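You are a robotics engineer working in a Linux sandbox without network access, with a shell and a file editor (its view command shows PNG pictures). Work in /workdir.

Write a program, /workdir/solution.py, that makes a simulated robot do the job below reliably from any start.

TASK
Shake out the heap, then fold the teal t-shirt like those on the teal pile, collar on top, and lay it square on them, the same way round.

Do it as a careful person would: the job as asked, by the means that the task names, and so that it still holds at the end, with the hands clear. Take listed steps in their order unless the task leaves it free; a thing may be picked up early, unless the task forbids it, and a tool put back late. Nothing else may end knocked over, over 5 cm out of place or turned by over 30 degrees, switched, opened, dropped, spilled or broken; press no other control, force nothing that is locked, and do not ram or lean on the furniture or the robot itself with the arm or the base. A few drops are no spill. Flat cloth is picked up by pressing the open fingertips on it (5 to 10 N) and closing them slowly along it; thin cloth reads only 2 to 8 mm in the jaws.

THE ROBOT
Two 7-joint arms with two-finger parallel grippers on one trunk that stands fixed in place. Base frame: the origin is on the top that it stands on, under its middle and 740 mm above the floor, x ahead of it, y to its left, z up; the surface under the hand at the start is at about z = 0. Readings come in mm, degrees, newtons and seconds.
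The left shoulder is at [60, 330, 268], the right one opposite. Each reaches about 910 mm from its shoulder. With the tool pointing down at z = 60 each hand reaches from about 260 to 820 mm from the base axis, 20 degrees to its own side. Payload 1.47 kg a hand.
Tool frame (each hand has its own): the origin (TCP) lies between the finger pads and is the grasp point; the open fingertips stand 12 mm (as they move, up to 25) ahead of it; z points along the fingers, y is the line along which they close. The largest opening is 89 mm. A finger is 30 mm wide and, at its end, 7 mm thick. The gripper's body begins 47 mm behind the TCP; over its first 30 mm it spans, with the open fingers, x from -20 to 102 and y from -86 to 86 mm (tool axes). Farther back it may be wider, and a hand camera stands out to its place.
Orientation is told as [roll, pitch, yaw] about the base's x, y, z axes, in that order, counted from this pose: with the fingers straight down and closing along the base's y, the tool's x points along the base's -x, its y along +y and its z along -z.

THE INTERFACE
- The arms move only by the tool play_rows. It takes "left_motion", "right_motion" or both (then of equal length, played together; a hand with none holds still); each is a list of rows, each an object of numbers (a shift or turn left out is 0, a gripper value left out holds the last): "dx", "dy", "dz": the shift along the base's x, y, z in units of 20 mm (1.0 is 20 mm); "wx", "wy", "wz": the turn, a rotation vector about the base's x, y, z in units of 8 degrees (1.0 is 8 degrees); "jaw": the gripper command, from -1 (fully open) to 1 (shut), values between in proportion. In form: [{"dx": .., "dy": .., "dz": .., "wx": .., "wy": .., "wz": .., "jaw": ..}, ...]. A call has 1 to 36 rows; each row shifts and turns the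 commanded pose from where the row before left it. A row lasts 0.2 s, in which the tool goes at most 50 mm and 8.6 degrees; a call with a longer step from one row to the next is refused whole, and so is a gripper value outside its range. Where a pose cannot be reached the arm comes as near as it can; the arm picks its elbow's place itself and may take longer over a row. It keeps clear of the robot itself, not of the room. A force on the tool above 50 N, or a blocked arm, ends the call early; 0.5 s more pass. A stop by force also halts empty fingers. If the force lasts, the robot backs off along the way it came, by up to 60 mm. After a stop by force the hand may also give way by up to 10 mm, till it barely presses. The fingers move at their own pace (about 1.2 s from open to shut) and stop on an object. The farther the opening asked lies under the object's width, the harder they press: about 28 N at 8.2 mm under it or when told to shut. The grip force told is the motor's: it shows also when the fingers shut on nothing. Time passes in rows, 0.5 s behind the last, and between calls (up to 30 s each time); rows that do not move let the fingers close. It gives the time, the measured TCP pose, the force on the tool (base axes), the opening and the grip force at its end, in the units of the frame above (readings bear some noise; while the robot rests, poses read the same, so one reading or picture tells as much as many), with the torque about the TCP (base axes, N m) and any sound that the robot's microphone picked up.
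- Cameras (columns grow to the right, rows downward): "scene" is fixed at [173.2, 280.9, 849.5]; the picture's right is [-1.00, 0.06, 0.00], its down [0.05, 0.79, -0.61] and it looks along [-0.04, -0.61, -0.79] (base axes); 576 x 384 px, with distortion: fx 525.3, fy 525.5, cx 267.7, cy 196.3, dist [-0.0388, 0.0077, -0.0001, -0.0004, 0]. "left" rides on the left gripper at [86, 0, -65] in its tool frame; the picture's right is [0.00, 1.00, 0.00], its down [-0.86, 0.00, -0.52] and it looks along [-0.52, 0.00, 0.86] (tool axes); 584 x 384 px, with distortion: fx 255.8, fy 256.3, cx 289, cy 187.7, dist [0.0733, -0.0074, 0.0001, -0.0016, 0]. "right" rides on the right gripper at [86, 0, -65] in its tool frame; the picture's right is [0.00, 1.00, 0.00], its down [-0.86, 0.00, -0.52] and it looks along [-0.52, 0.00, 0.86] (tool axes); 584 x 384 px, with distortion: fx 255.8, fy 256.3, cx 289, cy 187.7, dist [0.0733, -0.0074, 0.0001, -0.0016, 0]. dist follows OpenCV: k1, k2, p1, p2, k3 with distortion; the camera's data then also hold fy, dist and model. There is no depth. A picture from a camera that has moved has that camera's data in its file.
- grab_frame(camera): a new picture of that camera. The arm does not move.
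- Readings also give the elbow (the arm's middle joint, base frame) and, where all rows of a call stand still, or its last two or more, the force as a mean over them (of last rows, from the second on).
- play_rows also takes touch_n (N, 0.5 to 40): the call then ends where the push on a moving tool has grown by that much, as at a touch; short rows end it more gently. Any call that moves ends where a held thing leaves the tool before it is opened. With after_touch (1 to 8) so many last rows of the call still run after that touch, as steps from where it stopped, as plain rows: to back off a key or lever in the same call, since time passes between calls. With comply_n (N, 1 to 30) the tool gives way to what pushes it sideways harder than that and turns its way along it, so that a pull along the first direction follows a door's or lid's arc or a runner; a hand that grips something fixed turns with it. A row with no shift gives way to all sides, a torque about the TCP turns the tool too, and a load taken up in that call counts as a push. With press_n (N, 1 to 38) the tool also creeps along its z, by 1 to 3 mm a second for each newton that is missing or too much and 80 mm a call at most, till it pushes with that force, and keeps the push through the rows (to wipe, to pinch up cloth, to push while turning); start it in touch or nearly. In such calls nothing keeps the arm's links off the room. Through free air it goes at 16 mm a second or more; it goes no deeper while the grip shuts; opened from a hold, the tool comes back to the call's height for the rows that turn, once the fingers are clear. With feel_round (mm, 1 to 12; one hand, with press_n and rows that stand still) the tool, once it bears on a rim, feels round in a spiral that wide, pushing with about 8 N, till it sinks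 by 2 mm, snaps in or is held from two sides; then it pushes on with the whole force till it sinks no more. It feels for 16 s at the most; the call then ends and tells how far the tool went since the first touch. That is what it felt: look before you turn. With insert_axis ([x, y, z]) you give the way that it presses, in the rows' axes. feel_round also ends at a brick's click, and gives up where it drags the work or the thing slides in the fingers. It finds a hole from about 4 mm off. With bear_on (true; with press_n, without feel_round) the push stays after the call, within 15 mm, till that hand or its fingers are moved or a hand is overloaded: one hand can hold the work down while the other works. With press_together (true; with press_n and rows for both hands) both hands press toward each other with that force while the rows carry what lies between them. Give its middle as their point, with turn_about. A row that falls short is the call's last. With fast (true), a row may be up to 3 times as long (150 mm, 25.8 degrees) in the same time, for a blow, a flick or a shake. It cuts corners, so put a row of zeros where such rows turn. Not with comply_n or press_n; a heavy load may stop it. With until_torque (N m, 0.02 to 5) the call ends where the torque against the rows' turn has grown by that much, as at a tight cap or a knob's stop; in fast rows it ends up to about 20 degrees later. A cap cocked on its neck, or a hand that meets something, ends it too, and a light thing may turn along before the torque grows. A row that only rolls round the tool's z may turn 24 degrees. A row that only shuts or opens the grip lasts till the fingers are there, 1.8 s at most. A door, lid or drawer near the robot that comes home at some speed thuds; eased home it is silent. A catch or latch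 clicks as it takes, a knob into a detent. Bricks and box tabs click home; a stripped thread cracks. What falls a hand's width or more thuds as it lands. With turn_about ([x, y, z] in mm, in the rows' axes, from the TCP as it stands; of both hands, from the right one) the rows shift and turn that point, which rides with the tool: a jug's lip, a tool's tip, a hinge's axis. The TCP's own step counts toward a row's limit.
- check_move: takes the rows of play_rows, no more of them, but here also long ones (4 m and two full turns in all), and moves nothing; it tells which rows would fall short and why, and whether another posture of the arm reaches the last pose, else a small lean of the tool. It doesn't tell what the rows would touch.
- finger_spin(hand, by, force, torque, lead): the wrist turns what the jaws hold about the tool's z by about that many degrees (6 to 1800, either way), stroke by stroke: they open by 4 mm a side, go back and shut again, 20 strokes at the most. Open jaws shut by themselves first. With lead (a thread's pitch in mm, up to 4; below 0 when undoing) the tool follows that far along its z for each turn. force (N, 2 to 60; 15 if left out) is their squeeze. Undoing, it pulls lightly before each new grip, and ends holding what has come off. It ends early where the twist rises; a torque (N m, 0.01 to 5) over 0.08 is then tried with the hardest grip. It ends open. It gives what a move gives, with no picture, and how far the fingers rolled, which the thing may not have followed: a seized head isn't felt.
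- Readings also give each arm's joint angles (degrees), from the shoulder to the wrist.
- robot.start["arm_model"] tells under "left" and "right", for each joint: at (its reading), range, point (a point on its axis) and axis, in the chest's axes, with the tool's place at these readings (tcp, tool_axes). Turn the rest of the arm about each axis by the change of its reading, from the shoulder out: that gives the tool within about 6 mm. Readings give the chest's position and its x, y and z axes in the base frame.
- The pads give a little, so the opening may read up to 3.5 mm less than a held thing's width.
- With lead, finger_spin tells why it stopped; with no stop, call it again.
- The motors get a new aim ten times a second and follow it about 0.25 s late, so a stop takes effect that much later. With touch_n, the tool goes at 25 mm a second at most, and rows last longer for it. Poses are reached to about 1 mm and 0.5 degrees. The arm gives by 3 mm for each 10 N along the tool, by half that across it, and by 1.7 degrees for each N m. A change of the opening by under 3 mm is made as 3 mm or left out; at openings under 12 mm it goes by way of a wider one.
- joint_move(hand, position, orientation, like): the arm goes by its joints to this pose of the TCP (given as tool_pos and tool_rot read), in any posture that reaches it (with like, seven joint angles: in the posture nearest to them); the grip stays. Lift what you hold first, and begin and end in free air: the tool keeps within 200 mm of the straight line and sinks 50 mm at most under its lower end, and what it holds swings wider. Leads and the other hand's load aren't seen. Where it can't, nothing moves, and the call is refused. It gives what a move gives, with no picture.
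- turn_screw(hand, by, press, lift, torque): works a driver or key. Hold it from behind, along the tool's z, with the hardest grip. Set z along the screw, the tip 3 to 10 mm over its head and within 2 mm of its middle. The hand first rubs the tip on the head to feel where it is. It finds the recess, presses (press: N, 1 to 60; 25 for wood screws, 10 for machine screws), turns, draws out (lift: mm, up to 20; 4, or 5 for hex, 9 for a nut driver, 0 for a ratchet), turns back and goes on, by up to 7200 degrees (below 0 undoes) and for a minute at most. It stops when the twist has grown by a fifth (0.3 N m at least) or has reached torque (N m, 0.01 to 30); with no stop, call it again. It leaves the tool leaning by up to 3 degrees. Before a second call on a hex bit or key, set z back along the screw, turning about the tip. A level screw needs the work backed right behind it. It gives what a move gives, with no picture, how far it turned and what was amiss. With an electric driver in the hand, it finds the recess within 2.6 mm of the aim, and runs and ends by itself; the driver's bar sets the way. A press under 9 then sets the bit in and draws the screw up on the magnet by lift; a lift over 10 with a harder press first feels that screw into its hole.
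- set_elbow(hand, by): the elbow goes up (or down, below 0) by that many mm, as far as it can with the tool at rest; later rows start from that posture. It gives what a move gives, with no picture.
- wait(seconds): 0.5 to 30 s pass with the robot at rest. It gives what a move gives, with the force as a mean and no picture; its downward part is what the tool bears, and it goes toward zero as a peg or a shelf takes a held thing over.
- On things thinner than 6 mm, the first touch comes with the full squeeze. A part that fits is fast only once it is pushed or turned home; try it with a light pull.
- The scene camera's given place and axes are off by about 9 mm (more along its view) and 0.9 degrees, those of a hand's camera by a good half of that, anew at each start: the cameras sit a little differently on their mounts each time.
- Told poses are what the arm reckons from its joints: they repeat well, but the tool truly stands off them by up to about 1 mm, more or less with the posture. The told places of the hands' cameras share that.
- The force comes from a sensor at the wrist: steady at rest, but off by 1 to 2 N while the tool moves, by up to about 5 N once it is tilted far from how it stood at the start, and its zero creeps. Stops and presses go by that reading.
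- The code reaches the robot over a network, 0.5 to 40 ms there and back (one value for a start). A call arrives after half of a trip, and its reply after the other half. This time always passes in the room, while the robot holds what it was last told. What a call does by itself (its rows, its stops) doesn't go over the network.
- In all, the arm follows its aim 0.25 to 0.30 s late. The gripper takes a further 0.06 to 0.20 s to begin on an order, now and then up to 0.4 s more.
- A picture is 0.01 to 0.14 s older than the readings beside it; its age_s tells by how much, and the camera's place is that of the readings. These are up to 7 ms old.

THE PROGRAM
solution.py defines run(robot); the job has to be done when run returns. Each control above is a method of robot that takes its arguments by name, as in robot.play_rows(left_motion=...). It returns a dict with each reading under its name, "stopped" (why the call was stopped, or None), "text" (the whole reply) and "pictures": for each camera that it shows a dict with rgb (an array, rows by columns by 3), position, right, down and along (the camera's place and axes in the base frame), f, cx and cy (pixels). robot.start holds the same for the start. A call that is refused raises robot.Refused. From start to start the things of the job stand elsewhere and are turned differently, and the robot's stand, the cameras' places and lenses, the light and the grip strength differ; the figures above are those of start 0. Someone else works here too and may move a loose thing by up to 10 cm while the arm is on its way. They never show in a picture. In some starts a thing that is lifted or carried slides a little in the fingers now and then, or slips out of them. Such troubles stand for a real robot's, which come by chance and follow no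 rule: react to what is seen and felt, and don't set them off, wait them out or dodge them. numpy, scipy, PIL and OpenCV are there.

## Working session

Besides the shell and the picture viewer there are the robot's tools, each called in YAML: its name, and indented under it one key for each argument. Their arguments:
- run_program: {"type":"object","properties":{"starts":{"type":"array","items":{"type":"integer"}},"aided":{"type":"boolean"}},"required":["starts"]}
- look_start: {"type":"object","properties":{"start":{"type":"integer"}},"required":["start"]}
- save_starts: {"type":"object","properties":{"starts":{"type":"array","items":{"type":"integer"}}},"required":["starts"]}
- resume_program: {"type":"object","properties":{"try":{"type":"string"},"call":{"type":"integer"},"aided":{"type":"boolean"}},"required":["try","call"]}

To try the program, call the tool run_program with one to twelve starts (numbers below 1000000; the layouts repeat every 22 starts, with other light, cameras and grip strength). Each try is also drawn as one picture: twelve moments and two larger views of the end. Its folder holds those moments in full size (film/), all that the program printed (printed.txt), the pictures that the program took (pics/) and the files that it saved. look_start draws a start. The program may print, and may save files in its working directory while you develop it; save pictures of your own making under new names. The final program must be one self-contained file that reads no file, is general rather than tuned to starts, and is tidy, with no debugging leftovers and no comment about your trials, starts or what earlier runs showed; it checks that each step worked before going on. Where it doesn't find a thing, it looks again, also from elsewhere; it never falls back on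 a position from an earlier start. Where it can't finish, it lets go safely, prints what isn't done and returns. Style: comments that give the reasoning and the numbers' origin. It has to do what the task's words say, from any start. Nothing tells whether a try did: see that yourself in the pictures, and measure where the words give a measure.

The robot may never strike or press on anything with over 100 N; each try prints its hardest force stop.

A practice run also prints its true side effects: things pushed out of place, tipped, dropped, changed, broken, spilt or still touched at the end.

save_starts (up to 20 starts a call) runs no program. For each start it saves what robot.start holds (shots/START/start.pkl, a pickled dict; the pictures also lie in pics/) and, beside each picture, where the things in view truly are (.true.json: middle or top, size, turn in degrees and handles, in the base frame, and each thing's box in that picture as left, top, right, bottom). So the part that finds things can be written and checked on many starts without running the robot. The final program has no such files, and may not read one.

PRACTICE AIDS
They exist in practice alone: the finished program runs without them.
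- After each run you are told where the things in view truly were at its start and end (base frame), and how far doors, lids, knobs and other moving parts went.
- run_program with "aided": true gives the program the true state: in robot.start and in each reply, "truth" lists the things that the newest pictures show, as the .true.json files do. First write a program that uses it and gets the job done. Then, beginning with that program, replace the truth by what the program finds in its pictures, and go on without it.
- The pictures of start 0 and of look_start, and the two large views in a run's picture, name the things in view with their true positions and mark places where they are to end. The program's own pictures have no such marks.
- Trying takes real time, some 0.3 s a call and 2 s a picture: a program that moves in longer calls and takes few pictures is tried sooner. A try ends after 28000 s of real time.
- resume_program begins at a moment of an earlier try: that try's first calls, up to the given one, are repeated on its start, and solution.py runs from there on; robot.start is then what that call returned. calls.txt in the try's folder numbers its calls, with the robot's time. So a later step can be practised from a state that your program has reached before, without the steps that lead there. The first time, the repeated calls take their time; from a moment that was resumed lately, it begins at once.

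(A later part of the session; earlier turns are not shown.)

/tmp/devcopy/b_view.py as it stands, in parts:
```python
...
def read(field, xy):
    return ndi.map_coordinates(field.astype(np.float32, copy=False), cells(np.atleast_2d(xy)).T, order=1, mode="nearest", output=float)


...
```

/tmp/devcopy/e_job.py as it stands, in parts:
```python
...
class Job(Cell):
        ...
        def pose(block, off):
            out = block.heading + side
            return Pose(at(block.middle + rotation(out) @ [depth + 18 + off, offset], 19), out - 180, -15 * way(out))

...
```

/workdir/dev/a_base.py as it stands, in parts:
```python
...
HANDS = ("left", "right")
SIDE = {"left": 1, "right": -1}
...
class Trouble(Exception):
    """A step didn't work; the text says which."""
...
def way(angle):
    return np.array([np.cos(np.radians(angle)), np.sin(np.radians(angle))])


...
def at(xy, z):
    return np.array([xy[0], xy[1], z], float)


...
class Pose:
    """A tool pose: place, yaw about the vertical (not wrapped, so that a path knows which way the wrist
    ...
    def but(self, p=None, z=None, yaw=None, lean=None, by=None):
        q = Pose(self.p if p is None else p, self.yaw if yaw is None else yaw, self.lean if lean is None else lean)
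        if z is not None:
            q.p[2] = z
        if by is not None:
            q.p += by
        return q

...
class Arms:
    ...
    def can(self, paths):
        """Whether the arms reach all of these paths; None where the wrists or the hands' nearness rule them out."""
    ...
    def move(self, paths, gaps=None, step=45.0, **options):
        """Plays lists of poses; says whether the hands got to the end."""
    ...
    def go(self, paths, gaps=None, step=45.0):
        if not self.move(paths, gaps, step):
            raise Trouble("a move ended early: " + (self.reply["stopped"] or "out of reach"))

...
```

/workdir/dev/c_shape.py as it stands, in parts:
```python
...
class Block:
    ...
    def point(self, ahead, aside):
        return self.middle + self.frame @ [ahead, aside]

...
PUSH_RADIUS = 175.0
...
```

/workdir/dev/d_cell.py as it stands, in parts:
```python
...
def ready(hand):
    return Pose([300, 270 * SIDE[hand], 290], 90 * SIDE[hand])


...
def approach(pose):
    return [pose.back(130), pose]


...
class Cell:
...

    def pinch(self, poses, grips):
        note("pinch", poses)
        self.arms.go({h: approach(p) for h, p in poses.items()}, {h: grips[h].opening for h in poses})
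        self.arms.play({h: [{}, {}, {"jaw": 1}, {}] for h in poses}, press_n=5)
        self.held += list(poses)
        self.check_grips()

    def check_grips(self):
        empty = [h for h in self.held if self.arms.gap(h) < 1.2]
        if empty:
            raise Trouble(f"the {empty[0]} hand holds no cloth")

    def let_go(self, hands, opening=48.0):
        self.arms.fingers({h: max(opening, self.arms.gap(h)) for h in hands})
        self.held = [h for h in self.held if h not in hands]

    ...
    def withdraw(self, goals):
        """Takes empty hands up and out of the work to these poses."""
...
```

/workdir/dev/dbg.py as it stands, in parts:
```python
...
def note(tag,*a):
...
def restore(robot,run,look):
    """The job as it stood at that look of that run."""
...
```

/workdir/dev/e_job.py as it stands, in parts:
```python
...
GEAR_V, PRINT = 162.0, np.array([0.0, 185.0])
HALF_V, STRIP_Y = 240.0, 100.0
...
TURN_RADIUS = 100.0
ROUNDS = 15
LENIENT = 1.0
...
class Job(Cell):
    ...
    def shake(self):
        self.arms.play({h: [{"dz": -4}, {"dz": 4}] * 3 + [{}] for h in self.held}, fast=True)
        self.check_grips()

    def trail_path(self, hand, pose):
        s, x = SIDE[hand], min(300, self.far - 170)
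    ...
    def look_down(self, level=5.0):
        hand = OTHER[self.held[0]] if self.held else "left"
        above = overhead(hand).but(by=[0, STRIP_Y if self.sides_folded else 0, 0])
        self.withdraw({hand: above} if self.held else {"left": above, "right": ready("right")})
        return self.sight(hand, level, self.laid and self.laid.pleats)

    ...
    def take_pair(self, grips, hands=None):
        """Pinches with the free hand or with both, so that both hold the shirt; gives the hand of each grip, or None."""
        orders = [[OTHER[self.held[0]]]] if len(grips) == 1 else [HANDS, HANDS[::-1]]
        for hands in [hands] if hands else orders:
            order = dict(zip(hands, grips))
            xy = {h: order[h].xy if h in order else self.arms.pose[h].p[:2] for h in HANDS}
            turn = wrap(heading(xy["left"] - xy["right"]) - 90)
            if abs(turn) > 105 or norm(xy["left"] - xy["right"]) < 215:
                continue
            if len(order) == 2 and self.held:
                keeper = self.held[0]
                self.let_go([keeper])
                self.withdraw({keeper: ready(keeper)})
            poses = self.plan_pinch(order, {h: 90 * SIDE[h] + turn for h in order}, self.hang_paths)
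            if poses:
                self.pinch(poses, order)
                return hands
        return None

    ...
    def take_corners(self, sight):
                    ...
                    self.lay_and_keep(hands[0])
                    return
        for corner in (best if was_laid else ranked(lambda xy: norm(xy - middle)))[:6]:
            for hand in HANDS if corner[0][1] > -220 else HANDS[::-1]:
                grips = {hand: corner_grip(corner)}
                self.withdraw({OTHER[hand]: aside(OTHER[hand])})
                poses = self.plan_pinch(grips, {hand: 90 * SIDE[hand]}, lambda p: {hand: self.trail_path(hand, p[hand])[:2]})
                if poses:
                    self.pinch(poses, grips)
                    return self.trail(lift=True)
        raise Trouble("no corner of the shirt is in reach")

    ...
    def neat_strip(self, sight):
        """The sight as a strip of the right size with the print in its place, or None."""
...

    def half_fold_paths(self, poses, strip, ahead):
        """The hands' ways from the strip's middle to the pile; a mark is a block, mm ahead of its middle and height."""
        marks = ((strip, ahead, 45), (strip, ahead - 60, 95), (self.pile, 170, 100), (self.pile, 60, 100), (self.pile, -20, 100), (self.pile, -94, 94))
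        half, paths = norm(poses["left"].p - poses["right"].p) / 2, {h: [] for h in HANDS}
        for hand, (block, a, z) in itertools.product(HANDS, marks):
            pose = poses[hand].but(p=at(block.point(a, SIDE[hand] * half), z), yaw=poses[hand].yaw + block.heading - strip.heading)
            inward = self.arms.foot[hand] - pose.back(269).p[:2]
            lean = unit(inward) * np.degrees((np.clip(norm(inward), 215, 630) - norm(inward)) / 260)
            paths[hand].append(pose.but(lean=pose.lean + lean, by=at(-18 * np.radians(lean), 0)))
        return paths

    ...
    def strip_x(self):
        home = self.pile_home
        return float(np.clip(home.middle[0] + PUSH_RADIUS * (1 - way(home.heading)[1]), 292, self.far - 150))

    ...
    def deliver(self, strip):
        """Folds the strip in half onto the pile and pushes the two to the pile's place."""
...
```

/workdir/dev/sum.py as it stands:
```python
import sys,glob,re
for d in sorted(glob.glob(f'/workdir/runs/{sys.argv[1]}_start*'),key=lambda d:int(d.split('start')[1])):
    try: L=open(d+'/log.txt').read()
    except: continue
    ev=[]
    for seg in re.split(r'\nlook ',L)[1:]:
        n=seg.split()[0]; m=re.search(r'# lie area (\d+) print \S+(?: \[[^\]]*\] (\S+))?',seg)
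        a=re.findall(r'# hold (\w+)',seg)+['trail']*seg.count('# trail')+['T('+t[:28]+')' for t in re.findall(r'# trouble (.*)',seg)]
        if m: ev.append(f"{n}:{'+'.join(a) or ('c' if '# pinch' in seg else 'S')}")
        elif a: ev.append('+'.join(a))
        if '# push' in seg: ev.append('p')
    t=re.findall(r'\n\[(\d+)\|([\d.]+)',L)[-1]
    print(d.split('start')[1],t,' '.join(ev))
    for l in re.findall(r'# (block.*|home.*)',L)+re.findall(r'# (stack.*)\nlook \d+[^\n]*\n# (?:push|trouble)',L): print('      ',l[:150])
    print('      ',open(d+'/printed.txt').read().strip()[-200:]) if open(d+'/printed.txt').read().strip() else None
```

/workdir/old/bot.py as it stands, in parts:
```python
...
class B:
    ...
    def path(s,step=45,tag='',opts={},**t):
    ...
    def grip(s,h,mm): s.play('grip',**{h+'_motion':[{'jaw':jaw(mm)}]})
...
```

```bash
cd /workdir; cat runs/044_*/printed.txt | cut -c1-200; python3 dev/sum.py 043
```

```text
276 tilt r,l 12 0 lean l,r 18 0 25 ['ok', 'ok', 'ok', 'ok']
276 tilt r,l 12 0 lean l,r 18 12 25 ['ok', 'ok', 'ok', 'ok']
276 tilt r,l 12 0 lean l,r 18 24 25 ['ok', 'ok', 'ok', 'ok']
276 tilt r,l 12 0 lean l,r 26 12 25 ['ok', 'ok', 'ok', 'ok']
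276 tilt r,l 12 0 lean l,r 26 24 25 ['ok', 'ok', 'ok', 'ok']
276 tilt r,l 12 0 lean l,r 10 24 25 ['ok', 'ok', 'ok', "', 'left hand would fall short: row 31 (row 31: the arm is stretched; short by 13.0 mm and 0.0"]
276 tilt r,l 6 6 lean l,r 18 0 19 ['ok', 'ok', 'ok', 'ok']
276 tilt r,l 6 6 lean l,r 18 12 19 ['ok', 'ok', 'ok', 'ok']
276 tilt r,l 6 6 lean l,r 18 24 19 ['ok', 'ok', 'ok', "', 'left hand would fall short: row 31 (row 31: the arm would meet the other arm; short by 20."]
276 tilt r,l 6 6 lean l,r 26 12 19 ['ok', 'ok', 'ok', 'ok']
276 tilt r,l 6 6 lean l,r 26 24 19 ['ok', 'ok', 'ok', 'ok']
276 tilt r,l 6 6 lean l,r 10 24 19 ['ok', 'ok', 'ok', "', 'left hand would fall short: row 31 (row 31: the arm would meet the other arm; short by 30."]
276 tilt r,l 0 12 lean l,r 18 0 13 ["', 'left hand would fall short: row 28 (row 28: the arm would meet the other arm; short by 25."]
276 tilt r,l 0 12 lean l,r 18 12 13 ["', 'left hand would fall short: row 28 (row 28: the arm would meet the other arm; short by 24."]
276 tilt r,l 0 12 lean l,r 18 24 13 ["', 'left hand would fall short: row 28 (row 28: the arm would meet the other arm; short by 23."]
276 tilt r,l 0 12 lean l,r 26 12 13 ['ok', '\', "left hand would fall short: row 28, 29 (row 28: the arm would meet the robot\'s body; short']
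276 tilt r,l 0 12 lean l,r 26 24 13 ['ok', "', 'left hand would fall short: row 28 (row 28: the arm would meet the other arm; short by 24."]
276 tilt r,l 0 12 lean l,r 10 24 13 ["', 'left hand would fall short: row 27, 28 (row 27: the arm would meet the other arm; short by"]
330 tilt r,l 12 0 lean l,r 18 0 25 ['ok', 'ok', 'ok', 'ok']
330 tilt r,l 12 0 lean l,r 18 12 25 ['ok', 'ok', 'ok', 'ok']
330 tilt r,l 12 0 lean l,r 18 24 25 ['ok', 'ok', 'ok', 'ok']
330 tilt r,l 12 0 lean l,r 26 12 25 ['ok', 'ok', 'ok', 'ok']
330 tilt r,l 12 0 lean l,r 26 24 25 ['ok', 'ok', 'ok', 'ok']
330 tilt r,l 12 0 lean l,r 10 24 25 ['ok', 'ok', 'ok', "', 'left hand would fall short: row 31 (row 31: the arm is stretched; short by 28.0 mm and 1.0"]
330 tilt r,l 6 6 lean l,r 18 0 19 ['ok', 'ok', 'ok', 'ok']
330 tilt r,l 6 6 lean l,r 18 12 19 ['ok', 'ok', 'ok', 'ok']
330 tilt r,l 6 6 lean l,r 18 24 19 ['ok', 'ok', 'ok', 'ok']
330 tilt r,l 6 6 lean l,r 26 12 19 ['ok', 'ok', 'ok', 'ok']
330 tilt r,l 6 6 lean l,r 26 24 19 ['ok', 'ok', 'ok', 'ok']
330 tilt r,l 6 6 lean l,r 10 24 19 ['ok', 'ok', 'ok', "', 'left hand would fall short: row 31 (row 31: the arm is stretched; short by 21.0 mm and 0.0"]
330 tilt r,l 0 12 lean l,r 18 0 13 ['ok', 'ok', 'ok', 'ok']
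330 tilt r,l 0 12 lean l,r 18 12 13 ['ok', 'ok', 'ok', 'ok']
330 tilt r,l 0 12 lean l,r 18 24 13 ['ok', 'ok', 'ok', 'ok']
330 tilt r,l 0 12 lean l,r 26 12 13 ['ok', 'ok', 'ok', 'ok']
330 tilt r,l 0 12 lean l,r 26 24 13 ['ok', 'ok', 'ok', 'ok']
330 tilt r,l 0 12 lean l,r 10 24 13 ['ok', 'ok', 'ok', "', 'left hand would fall short: row 31 (row 31: the arm is stretched; short by 14.0 mm and 0.0"]
378 tilt r,l 12 0 lean l,r 18 0 25 ['ok', 'ok', 'ok', "', 'left hand would fall short: row 31 (row 31: the arm is stretched; short by 10.0 mm and 0.0"]
378 tilt r,l 12 0 lean l,r 18 12 25 ['ok', 'ok', 'ok', "', 'left hand would fall short: row 31 (row 31: the arm is stretched; short by 10.0 mm and 0.0"]
378 tilt r,l 12 0 lean l,r 18 24 25 ['ok', 'ok', 'ok', "', 'left hand would fall short: row 31 (row 31: the arm is stretched; short by 10.0 mm and 0.0"]
378 tilt r,l 12 0 lean l,r 26 12 25 ['ok', 'ok', 'ok', 'ok']
378 tilt r,l 12 0 lean l,r 26 24 25 ['ok', 'ok', 'ok', 'ok']
378 tilt r,l 12 0 lean l,r 10 24 25 ['ok', 'ok', "', 'left hand would fall short: row 31 (row 31: the arm is stretched; short by 17.0 mm and 0.0"]
378 tilt r,l 6 6 lean l,r 18 0 19 ['ok', 'ok', 'ok', 'ok']
378 tilt r,l 6 6 lean l,r 18 12 19 ['ok', 'ok', 'ok', 'ok']
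378 tilt r,l 6 6 lean l,r 18 24 19 ['ok', 'ok', 'ok', 'ok']
378 tilt r,l 6 6 lean l,r 26 12 19 ['ok', 'ok', 'ok', 'ok']
378 tilt r,l 6 6 lean l,r 26 24 19 ['ok', 'ok', 'ok', 'ok']
378 tilt r,l 6 6 lean l,r 10 24 19 ['ok', 'ok', "', 'left hand would fall short: row 31 (row 31: the arm is stretched; short by 8.0 mm and 0.0 "]
378 tilt r,l 0 12 lean l,r 18 0 13 ['ok', 'ok', 'ok', 'ok']
378 tilt r,l 0 12 lean l,r 18 12 13 ['ok', 'ok', 'ok', 'ok']
378 tilt r,l 0 12 lean l,r 18 24 13 ['ok', 'ok', 'ok', 'ok']
378 tilt r,l 0 12 lean l,r 26 12 13 ['ok', 'ok', 'ok', 'ok']
378 tilt r,l 0 12 lean l,r 26 24 13 ['ok', 'ok', 'ok', 'ok']
378 tilt r,l 0 12 lean l,r 10 24 13 ['ok', 'ok', 'ok', "', 'left hand would fall short: row 31 (row 31: the arm is stretched; short by 27.0 mm and 1.0"]
Z 270 100 True None
Z 270 80 True None
Z 280 100 True None
Z 280 80 True None
Z 290 100 True None
Z 290 80 True None
0 ('3398', '623.5') 12:trail 13:c 14:c 15:c 16:shoulder 17:flip 18:c 19:side 20:trail 21:c 22:side 23:flip 24:flip 25:fold 26:S half p p p
       block <[300.  98.] 90.0 [470. 190.]> fill 1.00 out 13 gear [91.2 12.7] [36 39 76  2  4 27]
       home <[  70. -521.] 13.0 [222. 197.]> <[  88. -527.] 3.8 [222. 197.]>
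       stack <[ 300. -275.] 90.6 [233. 200.]> fill 0.99 out 7 gear [-37.3  13.2] <[ 304. -272.] 90.1 [222. 197.]> 11.06
1 ('3437', '691.8') 12:trail 13:c 14:hem 15:shoulder 16:side 17:flip 18:fold 19:S T(the arms can't make the half) 24:c 25:flip 26:fold 27:S half T(the shirt doesn't lie square) 34:trail 35:trail 36:trail 37:S
       block <[349. 104.] 90.0 [458. 184.]> fill 0.99 out 11 gear [82.3  6.2] [26 78 65 14 27  4]
       block <[339. 110.] 90.0 [466. 204.]> fill 0.97 out 11 gear [ 78.2 -16.8] [15 51 65 39 42 78]
       stack <[ 341. -259.] 85.2 [240. 220.]> fill 0.98 out 20 gear [-34.9 -12.4] <[ 341. -251.] 88.2 [222. 197.]> 29.67
       Not done: the shirt didn't come to lie folded on the pile
2 ('3062', '614.3') 12:trail 13:c 14:c 15:hem 16:shoulder 17:flip 18:flip 19:fold 20:S T(the arms can't make the half) 25:c 26:flip 27:fold 28:S T(the arms can't make the half) 33:c 34:flip 35:S
       block <[292.  96.] 90.0 [470. 181.]> fill 1.00 out 9 gear [84.2 20.1] [36 91 53  4 21 54]
       block <[297.  97.] 89.5 [468. 187.]> fill 1.00 out 9 gear [84.7 11.4] [27 53 54  5 19 23]
       Not done: the shirt didn't come to lie folded on the pile
3 ('1761', '340.1') 12:trail 13:c 14:side 15:flip 16:fold 17:S half p p p
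       block <[301. 100.] 90.0 [466. 196.]> fill 1.00 out 11 gear [89.7 11.1] [15  1 65  1  1 22]
       home <[ 168. -539.] 17.8 [222. 197.]> <[ 174. -566.] 22.0 [222. 197.]>
       stack <[ 296. -267.] 89.4 [233. 205.]> fill 1.00 out 10 gear [-35.   11.7] <[ 301. -262.] 89.9 [222. 197.]> 12.68
5 ('3046', '589.2') 12:trail 13:c 14:hem 15:shoulder 16:side 17:flip 18:fold 19:S T(the arms can't make the half) 24:c 25:side 26:fold 27:S T(the arms can't make the half) 32:c 33:flip 34:c 35:S
       block <[392.  98.] 90.0 [470. 190.]> fill 1.00 out 9 gear [83.4  3.8] [36 39 54  4 24  4]
       block <[393. 103.] 89.0 [466. 197.]> fill 0.99 out 11 gear [90.6 -2.2] [17  7 66 19  2 26]
       Not done: the shirt didn't come to lie folded on the pile
7 ('3166', '540.4') 12:trail 13:c 14:hem 15:shoulder 16:flip 17:flip 18:fold 19:S T(the arms can't make the half) 24:c 25:c 26:c 27:c 28:trail 29:c 30:trail 31:S
       block <[391. 103.] 89.5 [472. 191.]> fill 0.98 out 11 gear [80.3 -2.1] [44 28 67 28 35 25]
       Not done: the shirt didn't come to lie folded on the pile
9 ('3336', '580.2') 12:trail 13:c 14:c 15:trail 16:c 17:trail 18:c 19:c 20:hem 21:shoulder 22:side 23:fold 24:S T(the arms can't make the half) 29:c 30:c 31:S
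       block <[393.  98.] 89.5 [472. 181.]> fill 1.00 out 11 gear [89.1 18.6] [46 94 63  3  3 49]
       Not done: the shirt didn't come to lie folded on the pile
10 ('3138', '577.2') 12:trail 13:c 14:hem 15:shoulder 16:side 17:flip 18:fold 19:strip 20:flip 21:fold 22:S T(the arms can't make the half) 27:c 28:hem 29:hem 30:c 31:S
       block <[297.  89.] 89.5 [456. 174.]> fill 1.00 out 15 gear [77.9 28.3] [ 36 137  91   5  43  83]
       block <[292.  99.] 91.0 [464. 194.]> fill 0.99 out 11 gear [80.8  6.4] [ 5 13 64 16 33  5]
       Not done: the shirt didn't come to lie folded on the pile
12 ('3344', '549.5') 12:trail 13:c 14:c 15:trail 16:c 17:hem 18:shoulder 19:side 20:flip 21:flip 22:side 23:c 24:c 25:hem 26:shoulder 27:S
       Not done: the shirt didn't come to lie folded on the pile
18 ('3253', '570.8') 12:trail 13:c 14:hem 15:shoulder 16:side 17:flip 18:fold 19:S T(the arms can't make the half) 24:c 25:c 26:c 27:hem 28:shoulder 29:side 30:side 31:S
       block <[399.  98.] 88.5 [459. 191.]> fill 0.99 out 11 gear [89.1 -3.7] [21 30 67 21  3 31]
       Not done: the shirt didn't come to lie folded on the pile
19 ('3046', '569.4') 12:trail 13:c 14:c 15:hem 16:shoulder 17:side 18:flip 19:fold 20:S T(the arms can't make the half) 25:c 26:c 27:side 28:fold 29:strip 30:side 31:S
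       block <[290.  99.] 90.0 [476. 194.]> fill 0.99 out 7 gear [79.4 -0.4] [66 14 40 13 38 19]
       block <[297. 102.] 86.0 [461. 180.]> fill 0.98 out 10 gear [94.4 -3.1] [ 11 102  60  29  16  29]
       Not done: the shirt didn't come to lie folded on the pile
21 ('2970', '557.7') 12:trail 13:c 14:side 15:fold 16:S T(the arms can't make the half) 21:c 22:c 23:c 24:hem 25:shoulder 26:flip 27:side 28:flip 29:fold 30:S T(the arms can't make the half) 33:S
       block <[394. 102.] 88.0 [470. 193.]> fill 0.99 out 11 gear [86.3 -0.3] [37 22 62 20 13 19]
       block <[393. 100.] 88.0 [466. 197.]> fill 0.98 out 11 gear [95. -1.] [14  9 63 22 18 21]
       Not done: the shirt didn't come to lie folded on the pile
```

```bash
cd /workdir/dev; python3 - <<'E'
import re
s=open('e_job.py').read()
a=s.index('    def half_fold_paths'); b=s.index('        self.check_grips()\n        self.let_go(HANDS, 30)\n        raised')
new='''    def half_fold_paths(self, strip, ahead, half, tilts, leans):
        """Each hand's pinch on the strip's middle and its way from there across the pile."""
        marks = ((strip, ahead, 33, 0), (strip, ahead, 45, 0), (strip, ahead - 60, 95, 0), (self.pile, 170, 102, 0),
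                 (self.pile, 60, 102, 0.4), (self.pile, -20, 102, 0.7), (self.pile, -94, 97, 1))
        paths = {h: [] for h in HANDS}
        for (hand, tilt, lean), (block, a, z, part) in itertools.product(zip(HANDS, tilts, leans), marks):
            lean = -SIDE[hand] * block.frame @ [part * lean, tilt]
            xy = block.point(a, SIDE[hand] * half) - 18 * np.radians(lean)
            paths[hand].append(Pose(at(xy, z), block.heading - 90 + 180 * SIDE[hand], lean))
        return paths

    def fold_onto_pile(self, strip):
        arms, ahead, half = self.arms, strip.gear[0] - (HALF_V - GEAR_V), max(strip.size[1] / 2 - 22, 72)
        self.withdraw({h: ready(h) for h in HANDS})
        for leans, tilts in itertools.product(((20, 8), (26, 12), (26, 24)), ((6, 6), (0, 12))):
            paths = self.half_fold_paths(strip, ahead, half, tilts, leans)
            if arms.can({h: approach(path[0]) + path[1:] for h, path in paths.items()}):
                break
        else:
            raise Trouble("the arms can't make the half fold")
        note("hold", "half", leans, tilts)
        self.pinch({h: path.pop(0) for h, path in paths.items()}, dict.fromkeys(HANDS, 50))
        self.pile_covered = True
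        if not arms.move(paths, step=20):
            arms.go({h: [pose.but(lean=pose.lean - [0, 10 * SIDE[h]]) for pose in (arms.pose[h], paths[h][-1])] for h in HANDS}, step=20)
'''
s=s[:a]+new+s[b:]
s=s.replace("float(np.clip(home.middle[0] + PUSH_RADIUS * (1 - way(home.heading)[1]), 292, self.far - 150))","min(max(home.middle[0] + PUSH_RADIUS * (1 - way(home.heading)[1]), 292), self.far - 165)")
s=s.replace("self.pinch(poses, order)","self.pinch(poses, {h: grip.opening for h, grip in order.items()})").replace("self.pinch(poses, grips)\n                    return self.trail","self.pinch(poses, {hand: grips[hand].opening})\n                    return self.trail")
open('e_job.py','w').write(s)
s=open('d_cell.py').read()
s=s.replace("def pinch(self, poses, grips):","def pinch(self, poses, openings):").replace("{h: grips[h].opening for h in poses})\n        self.arms.play","openings)\n        self.arms.play")
open('d_cell.py','w').write(s)
E
grep -n "pinch(" *.py; cat t_push.py; cat mock.py; cat t_mock2.py
```

```text
d_cell.py:140:    def plan_pinch(self, grips, yaws, then):
d_cell.py:158:    def pinch(self, poses, openings):
e_job.py:212:            poses = self.plan_pinch(order, {h: 90 * SIDE[h] + turn for h in order}, self.hang_paths)
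e_job.py:214:                self.pinch(poses, {h: grip.opening for h, grip in order.items()})
e_job.py:353:                poses = self.plan_pinch(grips, {hand: 90 * SIDE[hand]}, lambda p: {hand: self.trail_path(hand, p[hand])[:2]})
e_job.py:355:                    self.pinch(poses, {hand: grips[hand].opening})
e_job.py:415:        self.pinch({h: path.pop(0) for h, path in paths.items()}, dict.fromkeys(HANDS, 50))
e_job.py:515:            poses = self.plan_pinch(grips, {"right": -140}, lambda p: {"right": [p["right"].but(z=300)] + away})
import pickle,time,sys
from c_shape import *
np.set_printoptions(suppress=True,precision=0,legacy='1.25')
P=pickle.load(open('piles.pkl','rb')); rng=np.random.default_rng(int(sys.argv[1])); foot=np.array([60,-330.])
for k,(xy,h,far,wall) in P.items():
    home=np.r_[xy,h]; x=float(np.clip(xy[0]+175*(1-way(h)[1]),292,far-150)); p=np.array([x,-258,90.]); seq=[]; t=time.time(); lo=0;col=999
    for i in range(10):
        est=p+rng.normal(0,[4,4,1.5]); c=first_pushes(est,home,foot,far)
        if not c: break
        u=c[0]; seq.append(tuple(u.tolist())); a=u*[1,1,rng.uniform(.8,1.15)]+[0,rng.normal(0,6),rng.normal(0,.05)]
        q,tcp,n=pushed(p[None],a[None],1); p=q[0]; lo=min(lo,(tcp+56*way(n).T)[0,1]-60)
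    print(k,home,x,'err',p-home,f'{(time.time()-t)/(i+1):.1f}s','wall gap',int(lo-wall),' '.join(f'{int(a)}/{int(b)}/{c}' for a,b,c in seq))
"""A stand-in robot that only follows rows and replays saved pictures: catches crashes before a real try."""
import sys,pickle,os,numpy as np
sys.path.insert(0,'/workdir/dev')
from a_base import *
class Mock:
    class Refused(Exception): pass
    def __init__(s,start,pics):
        s.start=pickle.load(open(f'/workdir/shots/{start}/start.pkl','rb')); s.r={k:v for k,v in s.start.items() if k not in('pictures','arm_model')}; s.r['stopped']=None; s.r['text']=''; s._n=0; s.pics=list(pics)
        s.R={h:Rotation.from_euler('xyz',s.r[h+'_tool_rot'],degrees=True) for h in HANDS}
    def play_rows(s,**k):
        s._n+=1; r=dict(s.r); r['stopped']=None
        ls=[len(k[h+'_motion']) for h in HANDS if h+'_motion' in k]; assert len(set(ls))==1 and 1<=ls[0]<=36,ls
        for h in HANDS:
            rows=k.get(h+'_motion',[])
            if 'touch_n' in k: rows=rows[:4]; r['stopped']='changed by as much'
            for w in rows:
                d=20*np.array([w.get(x,0) for x in('dx','dy','dz')]); t=8*np.array([w.get(x,0) for x in('wx','wy','wz')]); m=3 if k.get('fast') else 1
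                assert norm(d)<=50*m and norm(t)<=8.6*m,(d,t)
                r[h+'_tool_pos']=list(r[h+'_tool_pos']+d); s.R[h]=Rotation.from_rotvec(t,degrees=True)*s.R[h]
                if 'jaw' in w: r[h+'_finger_gap']=max(4.5,(1-w['jaw'])/2*OPEN)
            r[h+'_tool_rot']=list(s.R[h].as_euler('xyz',degrees=True))
        r['clock']=round(r['clock']+.2*ls[0]+.55,1); s.r=r; return r
    def joint_move(s,hand,position,orientation,like):
        s._n+=1; s.r=dict(s.r); s.r[hand+'_tool_pos']=position; s.r[hand+'_tool_rot']=orientation; s.R[hand]=Rotation.from_euler('xyz',orientation,degrees=True); return s.r
    def check_move(s,**k): s._n+=1; return {'text':'every row is in reach'}
    def grab_frame(s,camera):
        s._n+=1; p=pickle.load(open(s.pics.pop(0) if len(s.pics)>1 else s.pics[0],'rb')); return {'pictures':{camera:p[0]},'truth':p[1]}
    def wait(s,seconds): s._n+=1; return s.r
import sys,os,traceback
d='/tmp/m_start'+sys.argv[1]; os.makedirs(d,exist_ok=True); os.chdir(d); sys.path.insert(0,'/workdir/dev'); sys.path.insert(0,'/workdir')
import dbg,mock,solution
dbg.start_no=lambda:int(sys.argv[1])
r='/workdir/runs/'
if os.environ.get('BLIND'):
    import e_job,c_shape
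    e_job.Job.find_pile=lambda s:(s.pile_view(),None)[1]

R=mock.Mock(int(sys.argv[1])%22,[r+a+'.pkl' for a in sys.argv[2:]]); solution.run(R); print(R.r['clock'])
```

```bash
cd /workdir/dev; sed -i 's/x=float(np.clip(xy\[0\]+175\*(1-way(h)\[1\]),292,far-150))/x=min(max(xy[0]+175*(1-way(h)[1]),292),far-165)+3/' t_push.py; python3 t_push.py 1
```

```text
0 [  84. -526.    6.] 295 err [ -6. -15.  -4.] 0.2s wall gap 47 0/55/-0.5 0/120/-0.5 0/85/-1.0 0/120/-1.0
1 [ 247. -537.   -5.] 327 err [-2. -8. 12.] 0.3s wall gap 33 0/120/0.0 0/30/-1.0 0/120/-1.0 0/120/-1.0 180/85/0.0
2 [  90. -528.    2.] 277 err [ -8. -12.   4.] 0.0s wall gap 98 0/120/-0.5 0/120/-0.5 0/120/-1.0
3 [ 172. -565.   24.] 295 err [ -5. -14.   7.] 0.2s wall gap 278 0/120/0.0 0/120/-1.0 0/120/-0.5
4 [ 174. -565.  -27.] 377 err [ 1. -3. -3.] 0.4s wall gap 115 0/55/-1.0 0/120/-1.0 0/30/-1.0 90/120/-1.0 90/30/0.5 0/120/-0.5 90/30/0.0
5 [ 280. -420.   24.] 377 err [-3. -6.  5.] 0.0s wall gap 206 0/30/-0.5 0/55/-1.0 0/120/-1.0
6 [  90. -571.   10.] 277 err [  1. -10.   4.] 0.1s wall gap 95 0/120/-0.5 0/30/0.0 0/120/-0.5 0/120/-1.0
7 [ 284. -364.    5.] 377 err [-3. -2. -6.] 0.2s wall gap 223 180/120/0.0 0/120/-0.5 270/120/-1.0 90/85/-1.0 90/120/0.0
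8 [ 149. -527.    3.] 317.8412076574848 err [  9. -11.   7.] 0.1s wall gap 70 0/85/0.0 0/120/-1.0 0/30/-1.0 0/120/-1.0
9 [ 266. -506.   -8.] 377 err [-5. -6. -1.] 0.2s wall gap 143 0/120/-1.0 0/55/-0.5 90/120/-1.0 0/55/0.0
10 [ 109. -548.  -26.] 277 err [ 2. -9.  5.] 0.3s wall gap 24 0/120/0.0 0/85/-0.5 0/85/-1.0 0/55/-1.0 0/55/-1.0 180/85/-0.5 0/30/-1.0 0/85/-0.5
11 [ 266. -508.  -17.] 377 err [10. -1.  7.] 0.3s wall gap 265 0/55/-1.0 0/30/-0.5 0/120/-1.0 90/85/-1.0
12 [ 214. -569.    9.] 364.6239686179596 err [-17.  -5.   1.] 0.2s wall gap 206 0/85/0.0 0/85/-0.5 0/120/-1.0 0/120/-0.5 180/30/-0.5
13 [ 101. -546.   32.] 277 err [  9. -13.   3.] 0.0s wall gap 219 0/120/-0.5 0/120/-0.5 0/120/-0.5
14 [ 243. -501.   -7.] 377 err [-6.  7.  4.] 0.2s wall gap 154 0/55/-1.0 0/120/-1.0 90/85/-1.0 0/85/-0.5
15 [ 235. -498.   -3.] 377 err [-21.  -3.  10.] 0.2s wall gap 207 0/55/-1.0 0/120/-1.0 90/85/-1.0 0/85/0.0
16 [ 131. -534.    5.] 277 err [ 16. -15.   6.] 0.1s wall gap 136 0/30/1.0 0/85/-0.5 0/120/-1.0 0/55/-1.0 180/30/-1.0 0/85/-0.5
17 [ 179. -574.  -25.] 377 err [17.  6.  8.] 0.4s wall gap 258 0/55/-1.0 0/120/-1.0 90/120/-1.0 0/120/0.0 90/55/-1.0
18 [ 238. -542.  -30.] 377 err [-4.  3.  0.] 0.4s wall gap 179 0/55/-1.0 0/120/-1.0 90/55/-1.0 0/55/-1.0 90/85/-1.0
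19 [  67. -551.    5.] 277 err [-3. -4.  6.] 0.1s wall gap 112 0/120/-0.5 0/120/-0.5 0/55/-0.5 0/85/-1.0
20 [ 294. -419.   -3.] 377 err [1. 5. 0.] 0.2s wall gap 151 180/55/-0.5 0/120/-1.0 270/85/-1.0 90/120/-0.5 90/55/0.0
21 [ 287. -464.   21.] 377 err [-4. 19. -3.] 0.0s wall gap 184 0/120/-1.0 0/85/-1.0 90/30/-1.0
```

```bash
cd /workdir; grep -n "^look\|^# hold\|^# block\|^# trouble" runs/043_start2/log.txt | sed -n 10,45p | cut -c1-150; grep -n "^look\|^# hold\|^# block\|^# trouble" runs/043_start21/log.txt | sed -n 10,30p | cut -c1-150
```

```text
51:look 10 c24 [[145, -213, 1], [97, -162, 1], [130, -45, 1], [159, -128, 1]] neck [141.0, -137.0, 77.0] 0.17
71:look 11 c32 [[145, -213, 1], [97, -162, 1], [130, -45, 1], [159, -128, 1]] neck [141.0, -137.0, 77.0] 0.17
79:look 12 c36 [[145, -213, 1], [97, -162, 1], [130, -45, 1], [159, -128, 1]] neck [141.0, -137.0, 77.0] 0.17
110:look 13 c49 [[311, -4, 2], [284, 66, 39], [281, 284, 125], [222, -24, 1]] neck [295.0, 129.0, 31.0] 0.24
145:look 14 c63 [[90, -203, 5], [71, -98, 3], [105, 190, 7], [367, -143, 15]] neck [259.0, 92.0, 2.0] 0.49
180:look 15 c77 [[414, -111, 4], [356, 162, 20], [28, 168, 14], [90, -220, 38]] neck [196.0, 12.0, 6.0] 0.6
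197:# hold hem
223:look 16 c94 [[92, -162, 27], [106, 123, 24], [346, 157, 7], [387, -154, 20]] neck [397.0, 10.0, 2.0] 0.61
232:# hold shoulder
262:look 17 c109 [[123, -194, 53], [256, -157, 3], [335, 190, 1], [182, 143, 6]] neck [156.0, 256.0, 18.0] 0.63
273:# hold flip
300:look 18 c123 [[297, -274, 10], [99, -233, 7], [215, 132, 13], [411, 91, 2]] neck [163.0, 216.0, 2.0] 0.71
311:# hold flip
341:look 19 c138 [[138, -228, 9], [285, -240, 2], [360, 125, 1], [219, 157, 7]] neck [165.0, 239.0, 2.0] 0.71
352:# hold fold
374:look 20 c150 [[254, -143, 2], [335, -127, 10], [239, 250, 9], [331, 207, 1]] neck [278.0, 333.0, 2.0] 0.49
375:# block <[292.  96.] 90.0 [470. 181.]> fill 1.00 out 9 gear [84.2 20.1] [36 91 53  4 21 54]
386:look 21 c155 [[254, -143, 2], [335, -127, 10], [239, 250, 9], [331, 207, 1]] neck [278.0, 333.0, 2.0] 0.49
406:look 22 c162 [[254, -143, 2], [335, -127, 10], [239, 250, 9], [331, 207, 1]] neck [278.0, 333.0, 2.0] 0.49
424:# trouble the arms can't make the half fold
437:look 23 c174 [[254, -143, 2], [335, -127, 10], [239, 250, 9], [331, 207, 1]] neck [278.0, 333.0, 2.0] 0.49
457:look 24 c181 [[254, -143, 2], [335, -127, 10], [239, 250, 9], [331, 207, 1]] neck [278.0, 333.0, 2.0] 0.49
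465:look 25 c185 [[254, -143, 2], [335, -127, 10], [239, 250, 9], [331, 207, 1]] neck [278.0, 333.0, 2.0] 0.49
499:look 26 c199 [[250, -243, 2], [77, -193, 4], [165, 154, 7], [335, 107, 1]] neck [97.0, 209.0, 2.0] 0.58
516:# hold flip
543:look 27 c216 [[142, -231, 8], [290, -226, 2], [382, 111, 1], [228, 160, 10]] neck [160.0, 233.0, 2.0] 0.68
554:# hold fold
576:look 28 c228 [[258, -143, 2], [345, -127, 5], [243, 255, 11], [322, 185, 1]] neck [276.0, 334.0, 2.0] 0.5
577:# block <[297.  97.] 89.5 [468. 187.]> fill 1.00 out 9 gear [84.7 11.4] [27 53 54  5 19 23]
588:look 29 c233 [[258, -143, 2], [345, -127, 5], [243, 255, 11], [322, 185, 1]] neck [276.0, 334.0, 2.0] 0.5
608:look 30 c240 [[258, -141, 2], [345, -127, 5], [243, 255, 11], [322, 185, 1]] neck [276.0, 334.0, 2.0] 0.5
630:# trouble the arms can't make the half fold
643:look 31 c253 [[258, -141, 2], [345, -127, 5], [243, 255, 11], [322, 185, 1]] neck [276.0, 334.0, 2.0] 0.5
663:look 32 c260 [[258, -142, 2], [345, -127, 5], [243, 255, 11], [322, 185, 1]] neck [276.0, 334.0, 2.0] 0.5
674:look 33 c265 [[258, -142, 2], [345, -127, 5], [243, 255, 11], [322, 185, 1]] neck [276.0, 334.0, 2.0] 0.5
708:look 34 c279 [[267, -245, 2], [91, -209, 5], [203, 168, 10], [346, 91, 1]] neck [139.0, 215.0, 3.0] 0.6
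51:look 10 c24 [[277, -45, 2], [190, -62, 20], [186, 60, 1], [256, -118, 1]] neck [109.0, 7.0, 3.0] 0.17
71:look 11 c32 [[277, -45, 2], [190, -62, 20], [186, 60, 1], [256, -118, 1]] neck [109.0, 7.0, 3.0] 0.17
79:look 12 c36 [[277, -45, 2], [190, -62, 20], [186, 60, 1], [256, -118, 1]] neck [109.0, 7.0, 3.0] 0.17
110:look 13 c49 [[262, -45, 2], [260, 128, 5], [300, 310, 129], [254, 22, 1]] neck [362.0, 190.0, 12.0] 0.29
142:look 14 c62 [[170, -223, 19], [363, -39, 17], [166, 215, 9], [523, -101, 2]] neck [421.0, 161.0, 2.0] 0.62
152:# hold side 1
175:look 15 c75 [[127, -230, 8], [378, -188, 2], [471, 158, 4], [239, 150, 9]] neck [209.0, 259.0, 2.0] 0.78
186:# hold fold
211:look 16 c88 [[338, -140, 2], [441, -113, 11], [342, 249, 18], [391, 189, 1]] neck [384.0, 339.0, 2.0] 0.51
212:# block <[394. 102.] 88.0 [470. 193.]> fill 0.99 out 11 gear [86.3 -0.3] [37 22 62 20 13 19]
220:look 17 c92 [[338, -140, 2], [441, -113, 11], [342, 249, 18], [391, 189, 1]] neck [384.0, 339.0, 2.0] 0.51
237:look 18 c98 [[338, -134, 2], [441, -112, 10], [342, 249, 18], [391, 189, 1]] neck [384.0, 339.0, 2.0] 0.51
254:# trouble the arms can't make the half fold
267:look 19 c109 [[338, -134, 2], [441, -112, 10], [342, 249, 18], [391, 189, 1]] neck [384.0, 339.0, 2.0] 0.51
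284:look 20 c115 [[338, -138, 2], [441, -112, 11], [342, 249, 18], [391, 189, 1]] neck [384.0, 339.0, 2.0] 0.51
292:look 21 c119 [[338, -138, 2], [441, -112, 11], [342, 249, 18], [391, 189, 1]] neck [384.0, 339.0, 2.0] 0.51
326:look 22 c133 [[349, -240, 2], [169, -186, 6], [285, 164, 10], [416, 108, 1]] neck [205.0, 214.0, 2.0] 0.55
363:look 23 c147 [[342, -99, 7], [191, -182, 10], [442, -124, 5], [170, 196, 14]] neck [386.0, 142.0, 4.0] 0.52
395:look 24 c160 [[466, 198, 2], [513, -122, 2], [173, -219, 23], [181, 212, 5]] neck [302.0, 4.0, 6.0] 0.62
412:# hold hem
438:look 25 c177 [[88, 160, 9], [91, -168, 23], [396, -245, 8], [431, 175, 20]] neck [495.0, 3.0, 2.0] 0.84
```

```bash
cd /workdir; cat > solution.py <<'E'
import sys; sys.path.insert(0,'/workdir/dev'); import dbg
from e_job import *
def run(robot):
    job=dbg.restore(robot,'043_start3',17)
    sight=job.look_down(); strip=job.neat_strip(sight); job.deliver(strip)
E
ls runs/043_start3/v*.pkl | tail -12; python3 dev/t_mock2.py 3 043_start3/v017 043_start3/v018 043_start3/v019 043_start3/v020 043_start3/v021 043_start3/v022 043_start3/v023 043_start3/v024; grep -A12 "# hold" /tmp/m_start3/log.txt | cut -c1-170
```

```text
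runs/043_start3/v015.pkl
runs/043_start3/v016.pkl
runs/043_start3/v017.pkl
runs/043_start3/v018.pkl
runs/043_start3/v019.pkl
runs/043_start3/v020.pkl
runs/043_start3/v021.pkl
runs/043_start3/v022.pkl
runs/043_start3/v023.pkl
runs/043_start3/v024.pkl
runs/043_start3/v025.pkl
runs/043_start3/v026.pkl
91.8
# hold half (20, 8) (6, 6)
# pinch {'left': <[223. 112.  33.] 180 [ 6. -0.]>, 'right': <[379. 112.  33.] -180 [-6.  0.]>}
[3|33.1|c17] play 15 {}
     l <[223. 112.  33.] 180 [ 6. -0.]> F [0.0, 0.0, 0.0] gap 50.0 0.0 [43, 2, 4, 101, 0, 77, -132]
     r <[379. 112.  33.] -180 [-6. -0.]> F [0.0, 0.0, 0.0] gap 50.0 0.1 [-58, -56, 23, 144, 19, 90, 135]
[3|34.4|c18] play 4 {'press_n': 5}
     l <[223. 112.  33.] 180 [ 6. -0.]> F [0.0, 0.0, 0.0] gap 4.5 0.0 [43, 2, 4, 101, 0, 77, -132]
     r <[379. 112.  33.] -180 [-6. -0.]> F [0.0, 0.0, 0.0] gap 4.5 0.1 [-58, -56, 23, 144, 19, 90, 135]
[3|40.5|c19] play 28 {}
     l <[ 223. -350.   97.] 180 [  6. -20.]> F [0.0, 0.0, 0.0] gap 4.5 0.0 [43, 2, 4, 101, 0, 77, -132]
     r <[ 379. -359.   97.] -180 [-6.  8.]> F [0.0, 0.0, 0.0] gap 4.5 0.1 [-58, -56, 23, 144, 19, 90, 135]
[3|41.2|c20] play 1 {}
     l <[ 223. -350.   97.] 180 [  6. -20.]> F [0.0, 0.0, 0.0] gap 30.0 0.0 [43, 2, 4, 101, 0, 77, -132]
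```

```bash
cd /workdir; sed -i 's/^ROUNDS = 15/ROUNDS = 20/' dev/e_job.py; cat > solution.py <<'E'
import sys; sys.path.insert(0,'/workdir/dev'); import dbg
from e_job import run
E
cp -r dev old/dev_045
```

```text
(no output)
```

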